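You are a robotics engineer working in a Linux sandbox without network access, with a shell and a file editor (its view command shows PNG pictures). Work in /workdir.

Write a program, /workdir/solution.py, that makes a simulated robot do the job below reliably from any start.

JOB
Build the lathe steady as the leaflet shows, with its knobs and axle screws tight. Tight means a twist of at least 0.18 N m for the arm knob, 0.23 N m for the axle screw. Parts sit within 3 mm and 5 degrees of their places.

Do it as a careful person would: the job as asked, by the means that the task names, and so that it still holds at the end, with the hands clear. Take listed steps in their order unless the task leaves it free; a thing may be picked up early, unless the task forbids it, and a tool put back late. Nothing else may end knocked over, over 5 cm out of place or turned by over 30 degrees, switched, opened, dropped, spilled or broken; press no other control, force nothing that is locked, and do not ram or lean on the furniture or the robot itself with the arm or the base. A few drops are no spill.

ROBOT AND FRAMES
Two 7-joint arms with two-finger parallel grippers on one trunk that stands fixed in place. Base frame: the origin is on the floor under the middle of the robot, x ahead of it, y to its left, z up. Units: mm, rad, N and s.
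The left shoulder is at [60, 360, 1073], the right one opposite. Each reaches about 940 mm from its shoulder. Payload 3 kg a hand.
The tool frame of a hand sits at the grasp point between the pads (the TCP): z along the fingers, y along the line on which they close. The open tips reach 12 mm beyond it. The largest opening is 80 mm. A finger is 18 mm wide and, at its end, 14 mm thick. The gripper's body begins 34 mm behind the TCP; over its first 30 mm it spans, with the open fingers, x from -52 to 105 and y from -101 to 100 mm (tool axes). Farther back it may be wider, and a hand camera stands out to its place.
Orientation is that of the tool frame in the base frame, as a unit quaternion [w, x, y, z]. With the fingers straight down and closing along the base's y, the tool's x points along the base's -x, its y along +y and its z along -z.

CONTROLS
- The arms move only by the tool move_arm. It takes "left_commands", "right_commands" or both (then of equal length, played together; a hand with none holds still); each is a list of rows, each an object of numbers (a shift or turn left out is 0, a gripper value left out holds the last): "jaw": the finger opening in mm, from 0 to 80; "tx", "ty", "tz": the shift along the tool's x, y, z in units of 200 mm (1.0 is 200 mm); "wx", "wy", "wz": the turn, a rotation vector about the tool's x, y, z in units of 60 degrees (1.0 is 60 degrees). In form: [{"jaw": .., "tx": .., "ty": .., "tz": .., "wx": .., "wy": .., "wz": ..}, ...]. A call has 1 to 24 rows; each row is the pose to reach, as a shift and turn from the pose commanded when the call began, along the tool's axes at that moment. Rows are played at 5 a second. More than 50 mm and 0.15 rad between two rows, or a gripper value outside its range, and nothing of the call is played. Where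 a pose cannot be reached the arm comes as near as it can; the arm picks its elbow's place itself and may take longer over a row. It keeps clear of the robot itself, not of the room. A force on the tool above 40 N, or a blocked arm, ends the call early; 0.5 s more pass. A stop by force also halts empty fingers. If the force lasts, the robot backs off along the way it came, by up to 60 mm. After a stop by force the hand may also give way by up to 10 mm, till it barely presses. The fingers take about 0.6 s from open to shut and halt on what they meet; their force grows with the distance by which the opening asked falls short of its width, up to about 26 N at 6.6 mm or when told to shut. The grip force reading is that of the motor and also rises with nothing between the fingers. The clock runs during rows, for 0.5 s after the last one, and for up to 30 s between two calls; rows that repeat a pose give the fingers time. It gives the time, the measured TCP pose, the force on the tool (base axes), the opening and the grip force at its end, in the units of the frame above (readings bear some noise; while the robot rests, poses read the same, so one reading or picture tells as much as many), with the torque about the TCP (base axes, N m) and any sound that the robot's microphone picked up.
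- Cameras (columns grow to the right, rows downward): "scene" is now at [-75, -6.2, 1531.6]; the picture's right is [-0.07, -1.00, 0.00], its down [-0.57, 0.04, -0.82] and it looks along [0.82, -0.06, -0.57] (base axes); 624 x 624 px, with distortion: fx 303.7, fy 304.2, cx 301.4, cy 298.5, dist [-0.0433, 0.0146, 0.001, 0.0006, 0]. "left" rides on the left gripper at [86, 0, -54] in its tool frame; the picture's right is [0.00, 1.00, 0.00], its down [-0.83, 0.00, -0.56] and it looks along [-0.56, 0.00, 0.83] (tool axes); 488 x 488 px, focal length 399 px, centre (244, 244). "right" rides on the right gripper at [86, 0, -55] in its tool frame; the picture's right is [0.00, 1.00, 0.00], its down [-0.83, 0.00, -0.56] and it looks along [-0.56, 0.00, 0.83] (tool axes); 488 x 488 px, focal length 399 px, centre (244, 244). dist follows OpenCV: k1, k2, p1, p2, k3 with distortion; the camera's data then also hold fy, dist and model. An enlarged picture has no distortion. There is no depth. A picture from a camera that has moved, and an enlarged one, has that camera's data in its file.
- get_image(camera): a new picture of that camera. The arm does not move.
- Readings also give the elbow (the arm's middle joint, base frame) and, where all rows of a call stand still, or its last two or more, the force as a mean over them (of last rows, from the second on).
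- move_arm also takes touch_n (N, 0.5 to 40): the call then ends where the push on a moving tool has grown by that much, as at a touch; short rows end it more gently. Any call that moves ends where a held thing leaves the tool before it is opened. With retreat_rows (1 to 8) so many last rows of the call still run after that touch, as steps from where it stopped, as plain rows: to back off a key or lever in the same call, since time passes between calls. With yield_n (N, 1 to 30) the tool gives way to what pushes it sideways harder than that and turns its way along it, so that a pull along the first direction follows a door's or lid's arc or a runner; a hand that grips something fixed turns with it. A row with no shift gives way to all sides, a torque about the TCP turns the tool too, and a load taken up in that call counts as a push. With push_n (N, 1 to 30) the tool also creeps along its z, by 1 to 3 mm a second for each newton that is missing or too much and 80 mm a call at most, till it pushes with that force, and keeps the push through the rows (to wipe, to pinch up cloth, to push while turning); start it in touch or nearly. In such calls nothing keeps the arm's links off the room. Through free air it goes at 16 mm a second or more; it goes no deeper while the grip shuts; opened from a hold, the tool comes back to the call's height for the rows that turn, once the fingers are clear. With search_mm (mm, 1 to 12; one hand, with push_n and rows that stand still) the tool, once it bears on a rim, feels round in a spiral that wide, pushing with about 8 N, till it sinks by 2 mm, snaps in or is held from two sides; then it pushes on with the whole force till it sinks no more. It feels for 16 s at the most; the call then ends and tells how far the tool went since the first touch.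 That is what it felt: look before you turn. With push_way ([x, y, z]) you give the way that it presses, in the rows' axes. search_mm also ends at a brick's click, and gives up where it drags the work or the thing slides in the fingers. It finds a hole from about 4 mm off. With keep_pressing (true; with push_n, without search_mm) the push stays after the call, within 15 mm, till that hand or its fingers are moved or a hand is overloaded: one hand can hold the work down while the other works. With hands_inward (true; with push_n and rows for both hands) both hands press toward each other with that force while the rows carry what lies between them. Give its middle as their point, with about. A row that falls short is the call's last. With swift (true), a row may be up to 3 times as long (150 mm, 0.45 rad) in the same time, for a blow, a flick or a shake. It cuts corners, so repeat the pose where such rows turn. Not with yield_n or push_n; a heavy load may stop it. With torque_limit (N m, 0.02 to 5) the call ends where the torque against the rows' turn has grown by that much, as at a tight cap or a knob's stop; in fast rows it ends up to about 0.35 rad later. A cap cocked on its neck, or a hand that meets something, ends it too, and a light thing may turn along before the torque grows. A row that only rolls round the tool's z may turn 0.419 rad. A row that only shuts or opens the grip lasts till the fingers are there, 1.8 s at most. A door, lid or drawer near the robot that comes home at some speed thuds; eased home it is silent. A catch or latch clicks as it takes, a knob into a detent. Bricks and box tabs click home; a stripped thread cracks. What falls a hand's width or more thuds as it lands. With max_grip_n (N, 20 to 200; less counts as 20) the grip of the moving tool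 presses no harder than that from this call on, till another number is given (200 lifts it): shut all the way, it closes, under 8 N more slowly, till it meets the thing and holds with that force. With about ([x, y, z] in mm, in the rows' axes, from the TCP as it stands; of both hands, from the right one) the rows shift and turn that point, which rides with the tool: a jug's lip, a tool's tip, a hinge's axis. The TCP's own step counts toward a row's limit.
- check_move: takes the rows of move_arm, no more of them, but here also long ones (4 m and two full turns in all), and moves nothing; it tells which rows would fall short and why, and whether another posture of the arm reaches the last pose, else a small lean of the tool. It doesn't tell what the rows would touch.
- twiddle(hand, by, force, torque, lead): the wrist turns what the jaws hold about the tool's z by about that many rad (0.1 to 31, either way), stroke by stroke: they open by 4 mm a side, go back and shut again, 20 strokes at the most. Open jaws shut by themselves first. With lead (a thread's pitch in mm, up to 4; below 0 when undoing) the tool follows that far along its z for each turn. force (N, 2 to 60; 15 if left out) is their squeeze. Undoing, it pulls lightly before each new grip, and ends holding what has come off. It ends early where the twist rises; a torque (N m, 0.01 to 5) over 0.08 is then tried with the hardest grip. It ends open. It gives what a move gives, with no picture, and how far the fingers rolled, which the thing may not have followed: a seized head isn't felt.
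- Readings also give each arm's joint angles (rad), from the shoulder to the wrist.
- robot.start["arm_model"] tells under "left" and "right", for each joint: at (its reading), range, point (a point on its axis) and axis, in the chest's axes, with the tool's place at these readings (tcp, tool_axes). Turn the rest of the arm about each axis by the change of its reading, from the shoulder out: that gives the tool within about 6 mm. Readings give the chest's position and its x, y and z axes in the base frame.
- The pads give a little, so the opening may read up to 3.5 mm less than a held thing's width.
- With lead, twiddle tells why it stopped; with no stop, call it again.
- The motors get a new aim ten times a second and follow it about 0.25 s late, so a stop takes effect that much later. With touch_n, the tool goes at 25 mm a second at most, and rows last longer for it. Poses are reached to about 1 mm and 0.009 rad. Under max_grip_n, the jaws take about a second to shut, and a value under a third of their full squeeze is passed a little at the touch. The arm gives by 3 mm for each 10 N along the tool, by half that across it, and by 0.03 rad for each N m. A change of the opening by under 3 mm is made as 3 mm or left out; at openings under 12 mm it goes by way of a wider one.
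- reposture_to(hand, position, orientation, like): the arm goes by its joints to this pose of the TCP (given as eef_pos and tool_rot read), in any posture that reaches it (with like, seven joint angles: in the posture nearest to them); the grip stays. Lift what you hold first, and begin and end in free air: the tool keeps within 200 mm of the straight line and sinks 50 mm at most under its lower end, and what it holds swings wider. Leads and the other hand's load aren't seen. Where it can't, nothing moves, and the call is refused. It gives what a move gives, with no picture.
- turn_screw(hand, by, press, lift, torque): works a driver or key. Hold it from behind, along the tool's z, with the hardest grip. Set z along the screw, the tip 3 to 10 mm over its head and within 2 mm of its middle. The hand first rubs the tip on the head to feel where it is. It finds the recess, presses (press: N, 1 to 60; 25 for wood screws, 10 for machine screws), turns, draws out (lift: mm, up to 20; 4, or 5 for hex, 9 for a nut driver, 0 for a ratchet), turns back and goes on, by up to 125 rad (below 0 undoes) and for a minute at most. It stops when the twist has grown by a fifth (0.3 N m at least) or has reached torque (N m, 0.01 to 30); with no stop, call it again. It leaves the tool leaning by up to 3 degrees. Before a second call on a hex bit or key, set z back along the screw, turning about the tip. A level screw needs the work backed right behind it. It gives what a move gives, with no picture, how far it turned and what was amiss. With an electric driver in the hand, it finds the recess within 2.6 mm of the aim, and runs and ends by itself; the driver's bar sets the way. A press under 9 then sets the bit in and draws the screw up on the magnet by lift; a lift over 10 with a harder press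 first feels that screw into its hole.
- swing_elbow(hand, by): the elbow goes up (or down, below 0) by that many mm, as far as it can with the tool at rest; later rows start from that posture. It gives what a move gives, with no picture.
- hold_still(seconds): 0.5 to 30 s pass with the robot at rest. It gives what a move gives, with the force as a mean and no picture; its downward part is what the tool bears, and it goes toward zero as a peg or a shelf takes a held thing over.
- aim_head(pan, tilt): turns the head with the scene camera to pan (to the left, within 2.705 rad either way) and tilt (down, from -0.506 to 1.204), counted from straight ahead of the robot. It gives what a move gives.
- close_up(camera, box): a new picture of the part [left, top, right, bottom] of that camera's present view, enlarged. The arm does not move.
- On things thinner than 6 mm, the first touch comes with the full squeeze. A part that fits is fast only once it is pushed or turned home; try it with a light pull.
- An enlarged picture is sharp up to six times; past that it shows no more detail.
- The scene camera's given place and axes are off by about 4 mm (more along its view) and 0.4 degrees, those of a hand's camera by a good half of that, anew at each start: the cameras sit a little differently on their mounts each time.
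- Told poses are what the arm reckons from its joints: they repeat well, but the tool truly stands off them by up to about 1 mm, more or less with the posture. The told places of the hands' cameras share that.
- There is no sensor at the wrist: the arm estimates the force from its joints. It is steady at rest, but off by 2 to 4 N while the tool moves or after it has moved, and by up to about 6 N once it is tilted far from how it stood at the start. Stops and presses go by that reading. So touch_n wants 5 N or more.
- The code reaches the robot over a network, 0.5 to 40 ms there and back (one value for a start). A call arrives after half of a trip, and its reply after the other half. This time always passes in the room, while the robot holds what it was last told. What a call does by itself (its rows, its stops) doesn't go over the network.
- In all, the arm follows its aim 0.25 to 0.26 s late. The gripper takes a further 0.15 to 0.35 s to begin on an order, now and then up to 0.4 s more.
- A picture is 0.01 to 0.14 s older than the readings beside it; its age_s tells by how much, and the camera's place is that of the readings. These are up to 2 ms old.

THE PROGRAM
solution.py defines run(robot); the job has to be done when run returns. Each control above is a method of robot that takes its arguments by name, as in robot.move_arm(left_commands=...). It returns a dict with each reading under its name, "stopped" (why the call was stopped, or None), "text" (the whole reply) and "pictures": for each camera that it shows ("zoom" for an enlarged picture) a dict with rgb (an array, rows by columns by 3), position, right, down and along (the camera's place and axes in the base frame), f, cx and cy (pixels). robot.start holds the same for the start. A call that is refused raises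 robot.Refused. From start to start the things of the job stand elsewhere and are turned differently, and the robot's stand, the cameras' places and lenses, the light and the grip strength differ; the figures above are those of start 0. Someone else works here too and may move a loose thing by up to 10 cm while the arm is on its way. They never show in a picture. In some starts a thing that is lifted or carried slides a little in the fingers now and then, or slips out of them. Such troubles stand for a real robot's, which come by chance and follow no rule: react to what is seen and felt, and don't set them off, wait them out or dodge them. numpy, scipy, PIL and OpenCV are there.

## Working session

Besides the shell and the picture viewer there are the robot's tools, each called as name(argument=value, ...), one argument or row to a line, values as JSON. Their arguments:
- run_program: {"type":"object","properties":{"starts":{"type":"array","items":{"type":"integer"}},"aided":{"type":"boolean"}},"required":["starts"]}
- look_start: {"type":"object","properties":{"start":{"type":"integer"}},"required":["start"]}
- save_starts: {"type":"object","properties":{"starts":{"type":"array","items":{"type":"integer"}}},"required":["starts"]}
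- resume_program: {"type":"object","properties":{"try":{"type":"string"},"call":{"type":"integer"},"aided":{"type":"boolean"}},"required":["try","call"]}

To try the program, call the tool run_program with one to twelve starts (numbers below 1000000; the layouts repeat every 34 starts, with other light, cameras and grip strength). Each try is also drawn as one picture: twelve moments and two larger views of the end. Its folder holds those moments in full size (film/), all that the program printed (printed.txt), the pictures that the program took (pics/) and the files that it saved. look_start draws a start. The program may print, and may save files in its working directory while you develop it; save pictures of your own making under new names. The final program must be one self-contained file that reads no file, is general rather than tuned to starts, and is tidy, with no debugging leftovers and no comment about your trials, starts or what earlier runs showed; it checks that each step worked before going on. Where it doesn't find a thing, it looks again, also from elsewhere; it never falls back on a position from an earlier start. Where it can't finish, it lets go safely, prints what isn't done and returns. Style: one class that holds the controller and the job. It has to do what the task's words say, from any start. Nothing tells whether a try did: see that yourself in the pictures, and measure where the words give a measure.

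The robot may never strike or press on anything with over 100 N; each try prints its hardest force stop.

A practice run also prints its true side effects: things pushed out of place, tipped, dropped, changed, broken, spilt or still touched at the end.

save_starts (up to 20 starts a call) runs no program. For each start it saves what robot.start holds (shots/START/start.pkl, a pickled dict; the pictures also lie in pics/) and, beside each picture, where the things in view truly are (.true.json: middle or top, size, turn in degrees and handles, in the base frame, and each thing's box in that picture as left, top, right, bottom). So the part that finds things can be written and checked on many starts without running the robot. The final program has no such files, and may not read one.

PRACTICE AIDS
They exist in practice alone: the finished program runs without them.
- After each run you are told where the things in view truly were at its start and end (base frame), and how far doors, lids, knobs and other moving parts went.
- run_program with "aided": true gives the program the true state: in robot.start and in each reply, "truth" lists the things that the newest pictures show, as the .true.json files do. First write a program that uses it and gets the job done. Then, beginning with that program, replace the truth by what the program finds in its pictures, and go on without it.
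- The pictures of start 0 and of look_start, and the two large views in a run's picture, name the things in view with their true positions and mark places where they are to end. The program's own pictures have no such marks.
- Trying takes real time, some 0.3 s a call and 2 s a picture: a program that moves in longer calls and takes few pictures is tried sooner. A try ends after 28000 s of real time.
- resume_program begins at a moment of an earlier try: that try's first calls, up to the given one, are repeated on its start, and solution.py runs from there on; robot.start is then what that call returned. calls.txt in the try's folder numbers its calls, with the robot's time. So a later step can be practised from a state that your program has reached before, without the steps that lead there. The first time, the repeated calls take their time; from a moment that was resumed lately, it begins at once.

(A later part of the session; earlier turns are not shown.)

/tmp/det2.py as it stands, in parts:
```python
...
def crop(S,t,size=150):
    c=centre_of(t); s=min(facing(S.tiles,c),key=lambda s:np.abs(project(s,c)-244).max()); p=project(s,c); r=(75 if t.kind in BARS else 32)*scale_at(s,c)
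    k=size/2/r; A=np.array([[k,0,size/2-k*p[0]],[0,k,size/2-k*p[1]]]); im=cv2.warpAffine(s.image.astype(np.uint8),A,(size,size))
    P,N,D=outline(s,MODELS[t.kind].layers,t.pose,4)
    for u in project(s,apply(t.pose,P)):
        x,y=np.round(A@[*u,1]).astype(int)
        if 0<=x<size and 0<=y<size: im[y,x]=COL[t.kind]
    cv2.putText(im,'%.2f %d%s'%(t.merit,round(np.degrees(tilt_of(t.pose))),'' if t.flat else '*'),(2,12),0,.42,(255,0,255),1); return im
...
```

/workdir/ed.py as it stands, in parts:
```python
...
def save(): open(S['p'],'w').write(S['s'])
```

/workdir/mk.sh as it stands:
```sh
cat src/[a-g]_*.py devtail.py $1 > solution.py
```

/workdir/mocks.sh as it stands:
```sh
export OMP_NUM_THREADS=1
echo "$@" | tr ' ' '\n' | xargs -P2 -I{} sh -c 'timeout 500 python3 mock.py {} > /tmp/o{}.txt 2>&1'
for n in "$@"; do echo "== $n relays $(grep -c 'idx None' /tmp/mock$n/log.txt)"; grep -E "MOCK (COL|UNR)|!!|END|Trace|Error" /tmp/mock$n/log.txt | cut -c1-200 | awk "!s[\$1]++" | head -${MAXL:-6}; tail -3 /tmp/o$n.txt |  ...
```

```bash
cd /workdir && ./mk.sh && python3 -c "import ast;ast.parse(open('solution.py').read())" && python3 - <<'E'
from PIL import Image
a=Image.open('/workdir/start0/pics/000_scene.png').convert('RGB'); print(a.size)
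a.crop((130,220,500,400)).resize((1480,720),Image.LANCZOS).save('/workdir/pics/m.png')
E
ls start0 start0/pics; ./mocks.sh 1001 3020
```

```text
(624, 624)
start0:
pics

start0/pics:
000_left.json
000_left.png
000_right.json
000_right.png
000_scene.json
000_scene.png
== 1001 relays 10
 601  925.8   MOCK COLLISION -2.1 [ 798.  -371.   765.4] yaw-7 lean17>-7
 817 1432.9 END undone [] real 88 cpu 86
== 3020 relays 11
 513  816.9   MOCK COLLISION -34.5 [ 824.7 -316.7  831.2] yaw135 lean54>-44
 515  818.2   MOCK COLLISION -64.5 [ 824.5 -316.5  801.3] yaw135 lean53>-44
 516  819.1   MOCK COLLISION -81.6 [ 824.5 -316.5  784.2] yaw135 lean54>-44
 517  820.6   MOCK COLLISION -89.6 [ 824.5 -316.5  776.2] yaw135 lean54>-44
 815 1437.7 END undone [] real 85 cpu 84
```

View /workdir/pics/m.png

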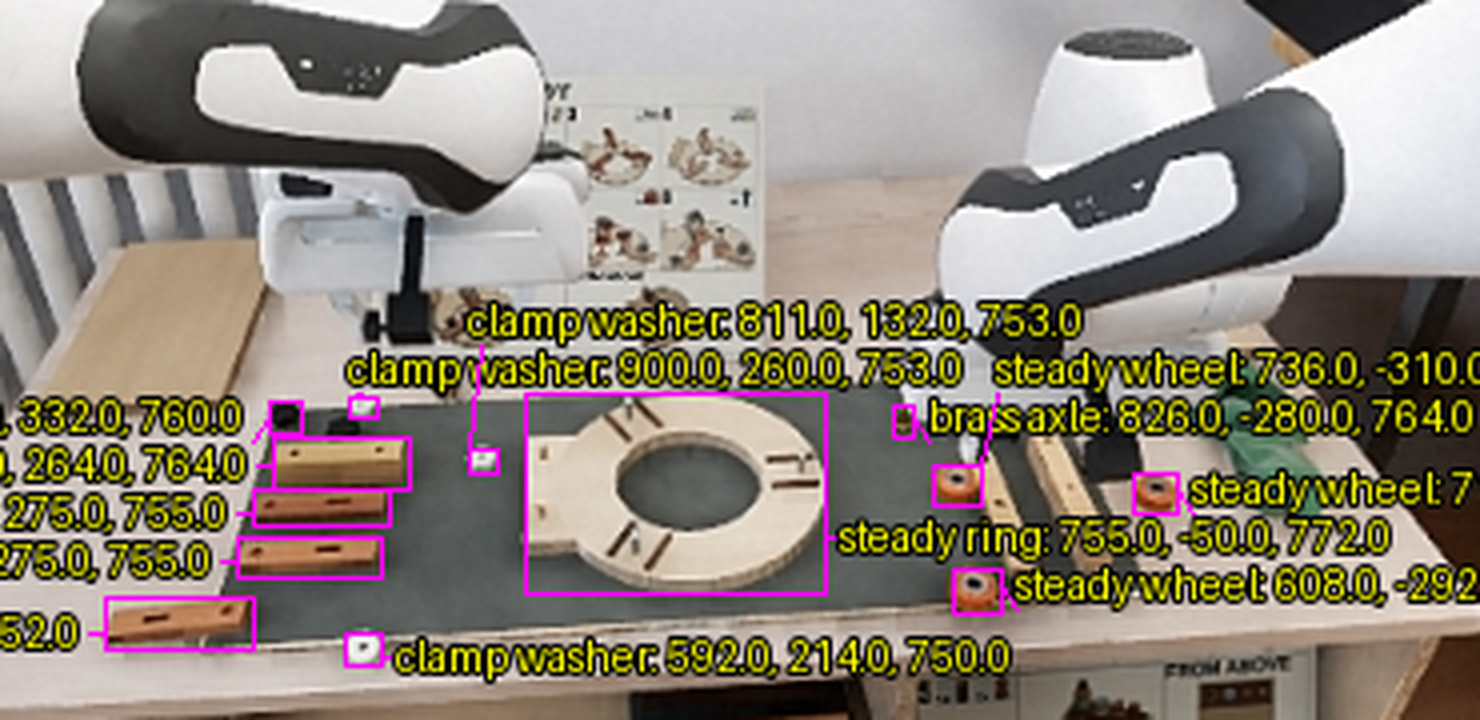

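```bash
cd /workdir && awk '$1>=505 && $1<=524' /tmp/mock3020/log.txt | cut -c1-260; grep -n "COLLISION" -B8 mock.py | head -40; grep stock /tmp/mock3020/log.txt | head -2
```

```text
 506  804.8   fit see_held d [-0.25 -0.    0.15] r [ 0. -0. -0.] match 0.55/85 of 
 509  808.9   lower right off [ 0.06 -0.   -0.02] rot 0.0 F [0, 0, 0] str 563
 509  808.9   MOCK rest screw fall 3.2 tilt 80.1
 511  811.9  <plan PLAN idx None cost 16.4 | axle [ 831.  -323.   749.3] tilt0.0>-22 yaw0.1 m0.93 | pick right [ 824.7 -316.7  776.2] yaw135 lean53>-44 g(-54, 0)[ 8.9  0.  27. ] open17 | put right [ 688.7 -248.7  777. ] yaw135 lean54>-45 g(-54, 0)[ 8.9  0.  27
 513  816.9   MOCK COLLISION -34.5 [ 824.7 -316.7  831.2] yaw135 lean54>-44
 515  818.2   seen axle [ 830.8 -322.8  749.3] tilt0.0>-70 yaw1.8 m0.99 d [-0.17  0.25  0.  ]
 515  818.2   MOCK COLLISION -64.5 [ 824.5 -316.5  801.3] yaw135 lean53>-44
 516  819.1   MOCK COLLISION -81.6 [ 824.5 -316.5  784.2] yaw135 lean54>-44
 517  820.6   MOCK COLLISION -89.6 [ 824.5 -316.5  776.2] yaw135 lean54>-44
 518  822.3   lower right off [-0.01 -0.01 -0.02] rot 0.0 F [0, 0, 0] str 637
 519  823.2   shut 11.0
 520  825.3  <pick True 
 524  829.2   fit see_held d [ 0.04 -0.    0.21] r [ 0.  0. -0.] match 0.99/56 of 
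94-                        G=inverse(F)@t.pose
95-                        if t.kind!='ring': G[1,3]-=(P[:,1].max()+P[:,1].min())/2
96-                        s.held[h]=(t,G); s.jaw[h]=(58 if t.kind=='ring' else round(np.ptp(P[:,1]),1))-1; s.on.pop(id(t),0); break
97-                continue
98-            if r.get('jaw',1)==0: continue
99-            m=headroom(H,F,np.vstack([HAND,fingers(s.jaw[h]+2,s.jaw[h]+2)]))
100-            if m<-.3 and not s.held[h] and r.get('jaw',0): continue
101-            hit=min(hit,m)
102:        if hit<-.3: log('MOCK COLLISION %.1f'%hit,tdesc(s.T[h]))
  49   62.4  stock: ring [755.  -62.4 749.3] tilt0.0>0 yaw-90.0 key [ 865.4 -339.5  751.9] tilt1.9>162 yaw90.0 missing {}
```

run_program(
  starts=[34,36,38,40],
)

```text
start 34: the program ran to its end; ended at 1933 s after 951 calls; force stops 0; side effects: none; picture: runs/029_start34/film.png
truly, at the start (base frame, mm): steady ring middle [755.0, -50.0, 772.0], turned -90.0 degrees; steady foot middle [804.0, 264.0, 764.0], turned 89.0 degrees; slotted arm middle [629.0, 373.0, 752.0], turned 88.0 degrees; clamp washer middle [592.0, 214.0, 750.0], turned 93.0 degrees; brass axle middle [751.0, -444.0, 764.0], turned -178.0 degrees; steady wheel middle [608.0, -292.0, 758.0], turned 27.0 degrees; slotted arm middle [695.0, 275.0, 755.0], turned -90.0 degrees; clamp washer middle [900.0, 260.0, 753.0], turned -52.0 degrees; brass axle middle [831.0, -323.0, 764.0], turned 82.0 degrees; steady wheel middle [719.0, -496.0, 749.0], turned 165.0 degrees; slotted arm middle [755.0, 275.0, 755.0], turned -90.0 degrees; clamp washer middle [811.0, 132.0, 753.0], turned -50.0 degrees; brass axle middle [826.0, -280.0, 764.0], turned -69.0 degrees; steady wheel middle [736.0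, -310.0, 758.0], turned -134.0 degrees; arm knob middle [882.0, 332.0, 760.0], turned -11.0 degrees; axle screw middle [790.0, -481.0, 746.0], turned 155.0 degrees
truly, at the end (base frame, mm): steady ring middle [715.0, -44.0, 772.0], turned -64.0 degrees; steady foot middle [662.0, 66.0, 782.0], turned -154.0 degrees; slotted arm middle [634.0, -48.0, 773.0], turned 176.0 degrees; clamp washer middle [766.0, -148.0, 783.0], turned -46.0 degrees; steady wheel middle [679.0, -51.0, 793.0], turned 29.0 degrees; slotted arm middle [769.0, 17.0, 773.0], turned 55.0 degrees; clamp washer middle [617.0, -47.0, 783.0], turned 22.0 degrees; steady wheel middle [740.0, -92.0, 793.0], turned 178.0 degrees; slotted arm middle [759.0, -133.0, 773.0], turned -64.0 degrees; steady wheel middle [743.0, -20.0, 793.0], turned -163.0 degrees; arm knob middle [617.0, -47.0, 799.0], turned 152.0 degrees; arm knob middle [779.0, 31.0, 799.0], turned -90.0 degrees; arm knob middle [766.0, -149.0, 799.0], turned 30.0 degrees; tee handle hex key middle [863.0, -340.0, 810.0], turned -90.0 degrees; buffing cloth middle [778.0, -609.0, 759.0], its own corners [[666.0, -633.0, 741.0], [773.0, -630.0, 741.0], [901.0, -531.0, 741.0], [759.0, -664.0, 762.0]], 20% lying open
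Setback: the screw is not in the fingers
The lathe steady is built.

start 36: the program ran to its end; ended at 506 s after 285 calls; force stops 1, the hardest at 40 N; side effects: none; picture: runs/029_start36/film.png
truly, at the start (base frame, mm): steady ring middle [755.0, -50.0, 772.0], turned -90.0 degrees; steady foot middle [821.0, 335.0, 764.0], turned 110.0 degrees; slotted arm middle [633.0, 260.0, 755.0], turned -84.0 degrees; clamp washer middle [708.0, 155.0, 753.0], turned -73.0 degrees; brass axle middle [607.0, -479.0, 755.0], turned 169.0 degrees; steady wheel middle [614.0, -279.0, 758.0], turned -40.0 degrees; slotted arm middle [666.0, 378.0, 746.0], turned -171.0 degrees; clamp washer middle [789.0, 118.0, 753.0], turned 170.0 degrees; brass axle middle [818.0, -340.0, 764.0], turned -8.0 degrees; steady wheel middle [788.0, -463.0, 754.0], turned -162.0 degrees; slotted arm middle [755.0, 275.0, 755.0], turned -90.0 degrees; clamp washer middle [907.0, 283.0, 753.0], turned -116.0 degrees; brass axle middle [688.0, -439.0, 764.0], turned -110.0 degrees; steady wheel middle [811.0, -275.0, 758.0], turned -75.0 degrees; arm knob middle [808.0, 174.0, 760.0], turned 146.0 degrees; axle screw middle [640.0, -384.0, 755.0], turned -70.0 degrees
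truly, at the end (base frame, mm): steady ring middle [716.0, -47.0, 772.0], turned -66.0 degrees; steady foot middle [667.0, 64.0, 782.0], turned -156.0 degrees; slotted arm middle [635.0, -49.0, 773.0], turned 174.0 degrees; clamp washer middle [710.0, 146.0, 753.0], turned -73.0 degrees; brass axle middle [607.0, -479.0, 755.0], turned 169.0 degrees; steady wheel middle [616.0, -288.0, 758.0], turned -39.0 degrees; clamp washer middle [791.0, 109.0, 753.0], turned 171.0 degrees; brass axle middle [820.0, -348.0, 764.0], turned -8.0 degrees; steady wheel middle [790.0, -471.0, 754.0], turned -166.0 degrees; slotted arm middle [772.0, 11.0, 773.0], turned 54.0 degrees; clamp washer middle [909.0, 274.0, 753.0], turned -116.0 degrees; brass axle middle [691.0, -448.0, 764.0], turned -110.0 degrees; steady wheel middle [813.0, -283.0, 758.0], turned -75.0 degrees; arm knob middle [810.0, 165.0, 760.0], turned 146.0 degrees; axle screw middle [643.0, -393.0, 755.0], turned -70.0 degrees; arm knob middle [852.0, 234.0, 760.0], turned -94.0 degrees
Setback: the arm is not in the fingers
Setback: the arm is not in the fingers
Setback: the arm is not in the fingers
Setback: the arm is not where it was
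Setback: the arm is not where it was
Setback: the arm is not where it was
Giving up: too many setbacks
Not done: arm 1 is not mounted; washer 1 is not mounted; washer 2 is not mounted; washer 3 is not mounted; knob 1 is not mounted; knob 2 is not mounted; knob 3 is not mounted; axle 1 is not mounted; axle 2 is not mounted; axle 3 is not mounted; wheel 1 is not mounted; wheel 2 is not mounted; wheel 3 is not mounted; screw 1 is not mounted; screw 2 is not mounted; screw 3 is not mounted

start 38: the program ran to its end; ended at 1958 s after 940 calls; force stops 0; side effects: none; picture: runs/029_start38/film.png
truly, at the start (base frame, mm): steady ring middle [755.0, -150.0, 772.0], turned -90.0 degrees; steady foot middle [815.0, 175.0, 764.0], turned -90.0 degrees; slotted arm middle [724.0, 296.0, 746.0], turned -158.0 degrees; clamp washer middle [592.0, -27.0, 750.0], turned -86.0 degrees; brass axle middle [611.0, -573.0, 755.0], turned -61.0 degrees; steady wheel middle [649.0, -473.0, 758.0], turned -163.0 degrees; slotted arm middle [646.0, 104.0, 755.0], turned 84.0 degrees; clamp washer middle [590.0, 40.0, 749.0], turned 178.0 degrees; brass axle middle [682.0, -573.0, 748.0], turned -163.0 degrees; steady wheel middle [723.0, -383.0, 758.0], turned -81.0 degrees; slotted arm middle [746.0, 145.0, 755.0], turned 86.0 degrees; clamp washer middle [771.0, 29.0, 753.0], turned -157.0 degrees; brass axle middle [717.0, -584.0, 755.0], turned -79.0 degrees; steady wheel middle [817.0, -420.0, 758.0], turned 0.0 degrees; arm knob middle [846.0, 286.0, 751.0], turned -4.0 degrees; axle screw middle [767.0, -568.0, 746.0], turned -75.0 degrees
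truly, at the end (base frame, mm): steady ring middle [712.0, -161.0, 772.0], turned -66.0 degrees; steady foot middle [663.0, -50.0, 782.0], turned 24.0 degrees; slotted arm middle [769.0, -101.0, 773.0], turned 54.0 degrees; clamp washer middle [614.0, -162.0, 783.0], turned -170.0 degrees; steady wheel middle [743.0, -137.0, 793.0], turned 144.0 degrees; slotted arm middle [753.0, -251.0, 773.0], turned -66.0 degrees; clamp washer middle [760.0, -267.0, 783.0], turned 26.0 degrees; steady wheel middle [735.0, -211.0, 793.0], turned -65.0 degrees; slotted arm middle [631.0, -164.0, 773.0], turned 174.0 degrees; clamp washer middle [778.0, -88.0, 783.0], turned -70.0 degrees; steady wheel middle [676.0, -168.0, 793.0], turned -168.0 degrees; arm knob middle [614.0, -162.0, 799.0], turned -31.0 degrees; arm knob middle [760.0, -267.0, 799.0], turned 87.0 degrees; arm knob middle [778.0, -88.0, 799.0], turned 27.0 degrees; axle screw middle [735.0, -210.0, 789.0], turned -95.0 degrees; tee handle hex key middle [864.0, -440.0, 810.0], turned -90.0 degrees
The lathe steady is built.

start 40: the program ran to its end; ended at 1823 s after 969 calls; force stops 0; side effects: none; picture: runs/029_start40/film.png
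truly, at the start (base frame, mm): steady ring middle [755.0, -50.0, 772.0], turned -90.0 degrees; steady foot middle [808.0, 296.0, 764.0], turned 96.0 degrees; slotted arm middle [635.0, 275.0, 755.0], turned -90.0 degrees; clamp washer middle [768.0, 163.0, 753.0], turned -155.0 degrees; brass axle middle [609.0, -314.0, 764.0], turned 1.0 degrees; steady wheel middle [635.0, -272.0, 758.0], turned -90.0 degrees; slotted arm middle [646.0, 397.0, 746.0], turned 178.0 degrees; clamp washer middle [703.0, 120.0, 753.0], turned -113.0 degrees; brass axle middle [635.0, -479.0, 748.0], turned -179.0 degrees; steady wheel middle [714.0, -292.0, 758.0], turned -118.0 degrees; slotted arm middle [691.0, 258.0, 755.0], turned 94.0 degrees; clamp washer middle [827.0, 123.0, 753.0], turned 133.0 degrees; brass axle middle [803.0, -358.0, 764.0], turned 99.0 degrees; steady wheel middle [852.0, -443.0, 758.0], turned 21.0 degrees; arm knob middle [751.0, 282.0, 760.0], turned -94.0 degrees; axle screw middle [584.0, -381.0, 746.0], turned 178.0 degrees
truly, at the end (base frame, mm): steady ring middle [716.0, -40.0, 772.0], turned -64.0 degrees; steady foot middle [663.0, 69.0, 782.0], turned -154.0 degrees; slotted arm middle [759.0, -129.0, 773.0], turned -64.0 degrees; steady wheel middle [746.0, -16.0, 793.0], turned -57.0 degrees; slotted arm middle [771.0, 21.0, 773.0], turned 56.0 degrees; steady wheel middle [740.0, -88.0, 793.0], turned -129.0 degrees; slotted arm middle [635.0, -45.0, 773.0], turned 176.0 degrees; clamp washer middle [767.0, -145.0, 783.0], turned -58.0 degrees; steady wheel middle [680.0, -48.0, 793.0], turned 47.0 degrees; arm knob middle [780.0, 34.0, 799.0], turned -150.0 degrees; arm knob middle [618.0, -44.0, 799.0], turned -35.0 degrees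; arm knob middle [767.0, -145.0, 799.0], turned 150.0 degrees; tee handle hex key middle [863.0, -340.0, 810.0], turned -90.0 degrees; buffing cloth middle [778.0, -609.0, 759.0], its own corners [[666.0, -633.0, 741.0], [773.0, -630.0, 741.0], [901.0, -531.0, 741.0], [759.0, -664.0, 762.0]], 20% lying open
Setback: the hand was stopped on its way down to the arm
The lathe steady is built.
```

```bash
cd /workdir; ls; ls runs | tail -12; wc -l src/*.py
```

```text
all_truth.txt
an1.py
an2.py
base0.py
cal.py
cam.py
cams0.pkl
collect.py
dat.py
dat2.py
dbg.py
det.py
dev.py
devtail.py
ed.py
exp.py
fails.py
gen
gen.py
gen2.py
gen3.py
kin.py
last.sh
lg.sh
lib0.py
meas.py
meas2.py
meas3.py
meas4.py
meas5.py
mk.sh
mock.py
mocks.sh
mont.py
ov.py
par.sh
pics
plansim.py
plansims.sh
rep.py
runs
shots
slides.py
solution.py
src
src_bak10
src_bak8
start0
t1.py
t2.py
t3.py
t4.py
t5.py
t6.py
tails
xb.py
027_start1
027_start11
027_start17
027_start18
028_start0
028_start1
028_start11
028_start18
029_start34
029_start36
029_start38
029_start40
   172 src/a_geo.py
    81 src/b_models.py
   252 src/c_fit.py
   129 src/d_space.py
   290 src/e_find.py
   374 src/f_plan.py
  1030 src/g_ctrl.py
  2328 total
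```

```bash
cd /workdir; cat lg.sh; ls runs/029_start36 | head -50; wc -l runs/029_start36/log.txt; cat runs/029_start36/printed.txt | tail -30
```

```text
# lg.sh run start from to [width] [grep]
grep -v -E "^ +[0-9]+ +[0-9.]+ +(arm|foot|wheel|axle|screw|knob|washer)( \[|$)" runs/$1_start$2/log.txt | awk -v a=$3 -v b=$4 '$1>=a && $1<=b' | grep -E "${6:-.}" | sed -e 's/; the commanded pose[^[]*//; s/the force on the tool changed by as much as was asked/TOUCH/; s/stopped in row/row/; s/ (left hand)//; s/ (right hand)//; s/move_arm //; s/  */ /g' | cut -c1-${5:-230}
calls.txt
f0053_sight_ring.jpg
f0061_sight_ring.jpg
f0063_pick.jpg
f0070_see_held.jpg
f0071_sight_ring.jpg
f0077_see_seated.jpg
f0077_sight_ring.jpg
f0079_pick.jpg
f0086_see_held.jpg
f0087_sight_ring.jpg
f0093_sight_ring.jpg
f0095_pick.jpg
f0102_see_held.jpg
f0103_sight_ring.jpg
f0110_sight_ring.jpg
f0114_pick.jpg
f0148_pick.jpg
f0182_sight_ring.jpg
f0190_sight_ring.jpg
f0194_pick.jpg
f0229_pick.jpg
f0252_pick.jpg
f0282_pick.jpg
film
film.png
log.txt
pics
printed.txt
solution.py
state0049.pkl
state0077.pkl
state0093.pkl
state0110.pkl
156 runs/029_start36/log.txt
Setback: the arm is not in the fingers
Setback: the arm is not in the fingers
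Setback: the arm is not in the fingers
Setback: the arm is not where it was
Setback: the arm is not where it was
Setback: the arm is not where it was
Giving up: too many setbacks
Not done: arm 1 is not mounted; washer 1 is not mounted; washer 2 is not mounted; washer 3 is not mounted; knob 1 is not mounted; knob 2 is not mounted; knob 3 is not mounted; axle 1 is not mounted; axle 2 is not mounted; axle 3 is not mounted; wheel 1 is not mounted; wheel 2 is not mounted; wheel 3 is not mounted; screw 1 is not mounted; screw 2 is not mounted; screw 3 is not mounted
```

```bash
cd /workdir; cat runs/029_start36/log.txt | cut -c1-260 | sed -n 60,156p
```

```text
 106  196.1    lower left off [-0.02  0.56  0.61] rot 0.2 F [0.0, 0.8, 5.1] str 622
 106  196.1   <insert True 
 107  197.1   * move_arm {} [635.6 -45.2 783.5] yaw173 lean0>86 F [-0.6, -0.3, 1.4] Tz -0.06 w 36.9 stopped in row 1 (left hand): the force on the tool passed its limit at 40 N (the readings are from after the  
 110  200.5    fit sight_ring d [0.32 0.49 0.01] r [-0.3] match 0.85/619 of 
 110  200.5    arm2 True at [ 0.31 -0.36] yaw 0.0 hole [ 0.31 -0.4 ] 0.86/302 0.97/309 0.65/320 0.77/303
 110  200.5 >add arm
 110  200.5  <plan PLAN idx None cost 13.6 | arm [665.5 377.4 740.1] tilt0.0>58 yaw-171.3 m0.94 | pick left [708.4 389.5 753.1] yaw61 lean0>53 g(0, 0)[-44.2  -5.6  13. ] open64 | put left [738.6 400.1 755.1] yaw52 lean0>49 g(0, 0)[-44.2  -5.6  13. ] open64 
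 111  204.9   * swing_elbow {'by': 300} [636.2 -45.6 838.8] yaw173 lean0>53 F [-1.6, 0.4, 2.0] Tz 0.12 w 44.1 None ['left hand out of reach, approached as far as the arm can: row 1']
 114  213.2   seen arm [666.5 378.4 740.1] tilt0.0>-165 yaw-171.1 m0.95 d [0.95 1.01 0.  ]
 117  218.2   lower left off [-0.23 -0.07  0.09] rot 0.2 F [-1.8, 1.0, 2.1] str 573
 118  220.3   shut 0.0
 119  221.8   !! pick RuntimeError('the arm is not in the fingers')
 119  221.8 >regroup
 144  251.1  fit regroup d [-0.87 -0.84 -0.  ] r [-0.   0.   0.1] match 0.88/4071
 144  251.1  stock: ring [721.3 -55.5 749.2] tilt0.0>71 yaw-66.3 key [ 865.9 -339.7  751.8] tilt2.2>-140 yaw90.1 missing {}
 144  251.1      arm [643 366 746] t0 m0.92;
 144  251.1      foot
 144  251.1      wheel [ 788 -463  754] t19 m0.89; [ 812 -275  758] t0 m0.96; [ 614 -280  758] t0 m0.92;
 144  251.1      axle [ 688 -439  764] t0 m0.76; [ 607 -479  755] t0 m0.74; [ 819 -340  764] t0 m0.85;
 144  251.1      screw [ 656 -489  747] t76 m0.73; [ 641 -385  756] t79 m0.69; [ 580 -357  747] t80 m0.58;
 144  251.1      knob [917 169 751] t0 m0.93; [806 174 760] t0 m0.87; [849 242 760] t0 m0.85;
 144  251.1      washer [707 154 754] t0 m0.97; [906 282 754] t0 m0.98; [788 118 754] t0 m0.97;
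 144  251.1 >add arm
 144  251.1  <plan PLAN idx None cost 13.9 | arm [643.4 365.8 740.1] tilt0.0>82 yaw-177.8 m0.92 | pick left [601.  366.6 756.2] yaw-44 lean21>135 g(21, 0)[42.3 -2.4 16.1] open63 | put left [622.  396.9 758.2] yaw-46 lean21>133 g(21, 0)[42.3 -2.4 16.1] open63 (
 148  267.7   seen arm [644.6 366.8 740.1] tilt0.0>133 yaw-177.9 m0.95 d [ 1.23  1.07 -0.  ]
 151  272.9   lower left off [0.56 0.27 0.07] rot 0.3 F [-1.1, 0.8, 1.5] str 524
 152  274.9   * move_arm {} [600.7 376.  758.4] yaw-43 lean21>135 F [-1.2, 0.9, 2.5] Tz 0.0 w 0.0 stopped in row 2 (left hand): the held thing left the tool; the commanded pose is now the measured one 
 153  275.8   shut 0.0
 154  277.3   !! pick RuntimeError('the arm is not in the fingers')
 154  277.3 >regroup
 178  302.8  fit regroup d [ 2.44 -6.56 -0.  ] r [-0.   0.  -0.1] match 0.81/4014
 178  302.8  stock: ring [723.8 -62.  749.2] tilt0.0>78 yaw-66.4 key [ 865.9 -339.7  751.8] tilt2.2>-140 yaw90.1 missing {}
 178  302.8      arm [668 355 752] t24 m0.65;
 178  302.8      foot
 178  302.8      wheel [ 788 -463  754] t19 m0.89; [ 814 -282  758] t0 m0.96; [ 616 -286  758] t0 m0.92;
 178  302.8      axle [ 688 -439  764] t0 m0.76; [ 607 -479  755] t0 m0.74; [ 820 -347  764] t0 m0.82;
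 178  302.8      screw [ 656 -489  747] t76 m0.73; [ 641 -385  756] t79 m0.69; [ 580 -358  747] t83 m0.56;
 178  302.8      knob [920 165 751] t0 m0.94; [852 236 760] t0 m0.88; [809 167 760] t0 m0.85;
 178  302.8      washer [710 148 754] t0 m0.98; [909 277 754] t0 m0.98; [790 111 754] t0 m0.97;
 178  302.8 >add arm
 178  302.8  >slide_ring [719.  -51.1 749.1] tilt0.0>0 yaw-62.9
 182  323.0   fit sight_ring d [0.42 0.26 0.02] r [0.1] match 0.80/579 of 79 79 36 74 24
 185  328.9   lower left off [ 0.41 -0.2   0.41] rot 0.1 F [-0.8, 0.7, 0.9] str 680
 186  330.8   shut 56.2
 190  337.9   fit sight_ring d [ 1.66 -1.52  0.02] r [-1.6] match 0.83/604 of 77 83 77 31 30
 190  337.9  <plan PLAN idx None cost 18.4 | arm [668.1 352.8 746.4] tilt24.3>89 yaw-179.8 m0.65 | pick left [634.8 360.4 765.6] yaw0 lean21>-108 g(7, 20)[33.4  0.8 20.4] open45 | put left [661.  318.7 771.5] yaw1 lean7>146 g(7, 20)[33.4  0.8 20.4] open45 (3s)
 194  347.1   seen arm [666.  354.2 746.6] tilt19.0>92 yaw-179.6 m0.63 d [-2.3   0.83  0.46]
 197  352.2   lower left off [-0.01  0.49 -0.29] rot 0.2 F [-0.5, 0.8, 2.1] str 519
 198  353.8   shut 0.0
 199  355.9   !! pick RuntimeError('the arm is not in the fingers')
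 199  355.9 >regroup
 224  383.4  fit regroup d [-0.25 -3.15 -0.  ] r [-0.   0.  -0.1] match 0.82/4036
 224  383.4  stock: ring [721.1 -59.  749.2] tilt0.0>84 yaw-65.9 key [ 865.9 -339.7  751.8] tilt2.2>-140 yaw90.1 missing {}
 224  383.4      arm [932 530 765] t0 m0.53;
 224  383.4      foot
 224  383.4      wheel [ 788 -463  754] t19 m0.89; [ 814 -283  758] t0 m0.97; [ 617 -288  758] t0 m0.91;
 224  383.4      axle [ 688 -439  764] t0 m0.76; [ 607 -479  755] t0 m0.74; [ 821 -348  764] t0 m0.84;
 224  383.4      screw [ 656 -489  747] t76 m0.73; [ 641 -385  756] t79 m0.69; [ 580 -357  747] t80 m0.60;
 224  383.4      knob [920 163 751] t0 m0.92; [852 233 760] t0 m0.85; [809 164 760] t0 m0.88;
 224  383.4      washer [710 145 754] t0 m0.96; [908 274 754] t0 m0.97; [791 108 754] t0 m0.99;
 224  383.4 >add arm
 224  383.4  <plan PLAN idx None cost 26.9 | arm [932.1 530.4 759.1] tilt0.0>-90 yaw90.1 m0.53 | pick left [930.9 493.5 782.6] yaw-138 lean42>41 g(42, 0)[-37.    1.3  23.5] open64 | put left [725.6 399.9 765.6] yaw-79 lean41>100 g(42, 0)[-37.    1.3  23.5] ope
 227  403.4   * swing_elbow {'by': 300} [ 500.2  419.3 1040.3] yaw0 lean0>90 F [-2.0, 0.3, 0.5] Tz 0.14 w 80.2 None ['left hand out of reach, approached as far as the arm can: row 1']
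 229  408.6   seen arm [936.6 529.  759.1] tilt1.0>111 yaw90.3 m0.00 d [ 4.46 -1.3  -0.02]
 229  408.6   !! pick RuntimeError('the arm is not where it was')
 229  408.6 >regroup
 248  431.5  fit regroup d [0.24 0.16 0.  ] r [-0.  0. -0.] match 0.81/3316
 248  431.5  stock: ring [721.4 -58.8 749.2] tilt0.0>76 yaw-65.9 key [ 865.9 -339.7  751.8] tilt2.2>-140 yaw90.1 missing {}
 248  431.5      arm [669 362 753] t7 m0.62;
 248  431.5      foot
 248  431.5      wheel [ 788 -463  754] t19 m0.89; [ 814 -284  758] t0 m0.98; [ 617 -288  758] t0 m0.93;
 248  431.5      axle [ 688 -439  764] t0 m0.76; [ 607 -479  755] t0 m0.74; [ 821 -349  764] t0 m0.82;
 248  431.5      screw [ 656 -489  747] t76 m0.73; [ 641 -385  756] t79 m0.69; [ 580 -357  747] t80 m0.58;
 248  431.5      knob [920 163 751] t0 m0.92; [852 233 760] t0 m0.84; [809 164 760] t0 m0.88;
 248  431.5      washer [709 145 754] t0 m0.96; [909 274 754] t0 m0.98; [790 109 754] t0 m0.97;
 248  431.5 >add arm
 248  431.5  <plan PLAN idx None cost 8.6 | arm [669.3 362.  747.4] tilt7.6>-150 yaw178.7 m0.62 | pick left [684.9 360.6 764.7] yaw0 lean4>122 g(-9, 180)[-17.5  -0.   15.4] open44 | put left [634.6 151.9 766.5] yaw-90 lean9>90 g(-9, 180)[-17.5  -0.   15.4] ope
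 252  444.8   seen arm [667.9 363.  748.1] tilt11.5>-141 yaw178.6 m0.35 d [-1.6   0.62  0.58]
 252  444.8   !! pick RuntimeError('the arm is not where it was')
 252  444.8 >regroup
 270  461.4  * swing_elbow {'by': 300} [ 637.2  403.7 1118.8] yaw-179 lean34>0 F [-0.4, 1.7, 1.2] Tz -0.18 w 80.2 None ['left hand out of reach, approached as far as the arm can: row 1']
 278  474.9  fit regroup d [-0.33 -0.29 -0.  ] r [-0.  0. -0.] match 0.81/4053
 278  474.9  stock: ring [721.  -59.1 749.2] tilt0.0>76 yaw-65.9 key [ 865.9 -339.7  751.8] tilt2.2>-140 yaw90.1 missing {}
 278  474.9      arm [932 529 765] t0 m0.53;
 278  474.9      foot
 278  474.9      wheel [ 788 -463  754] t19 m0.89; [ 813 -284  758] t0 m0.98; [ 616 -288  758] t0 m0.92;
 278  474.9      axle [ 688 -439  764] t0 m0.76; [ 607 -479  755] t0 m0.74; [ 820 -348  764] t0 m0.80;
 278  474.9      screw [ 656 -489  747] t76 m0.73; [ 641 -385  756] t79 m0.69; [ 579 -357  746] t80 m0.59;
 278  474.9      knob [852 233 760] t0 m0.87; [809 164 760] t0 m0.87; [920 163 751] t0 m0.91;
 278  474.9      washer [710 145 754] t0 m0.97; [908 274 754] t0 m0.98; [790 108 754] t0 m0.98;
 278  474.9 >add arm
 278  474.9  <plan PLAN idx None cost 28.3 | arm [932.4 529.3 759.1] tilt0.0>-64 yaw90.1 m0.53 | pick left [930.2 525.3 782.2] yaw-139 lean49>40 g(49, 0)[-4.1  2.3 23.1] open64 | put left [661.9 423.5 765.2] yaw100 lean48>-79 g(49, 0)[-4.1  2.3 23.1] open64 (3
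 282  499.1   seen arm [935.3 530.6 759.4] tilt0.9>-51 yaw90.1 m0.00 d [2.9  1.19 0.28]
 282  499.1   !! pick RuntimeError('the arm is not where it was')
 282  499.1 >wind_up
 283  500.1  * swing_elbow {'by': 300} [928.5 526.4 834.5] yaw-138 lean48>41 F [-0.9, 0.2, -0.1] Tz 0.02 w 63.8 None ['left hand out of reach, approached as far as the arm can: row 1']
 285  506.4 END undone ['arm 1 is not mounted', 'washer 1 is not mounted', 'washer 2 is not mounted', 'washer 3 is not mounted', 'knob 1 is not mounted', 'knob 2 is not mounted', 'knob 3 is not mounted', 'axle 1 is not mounted', 'axle 2 is not mounted', 'axle 
```

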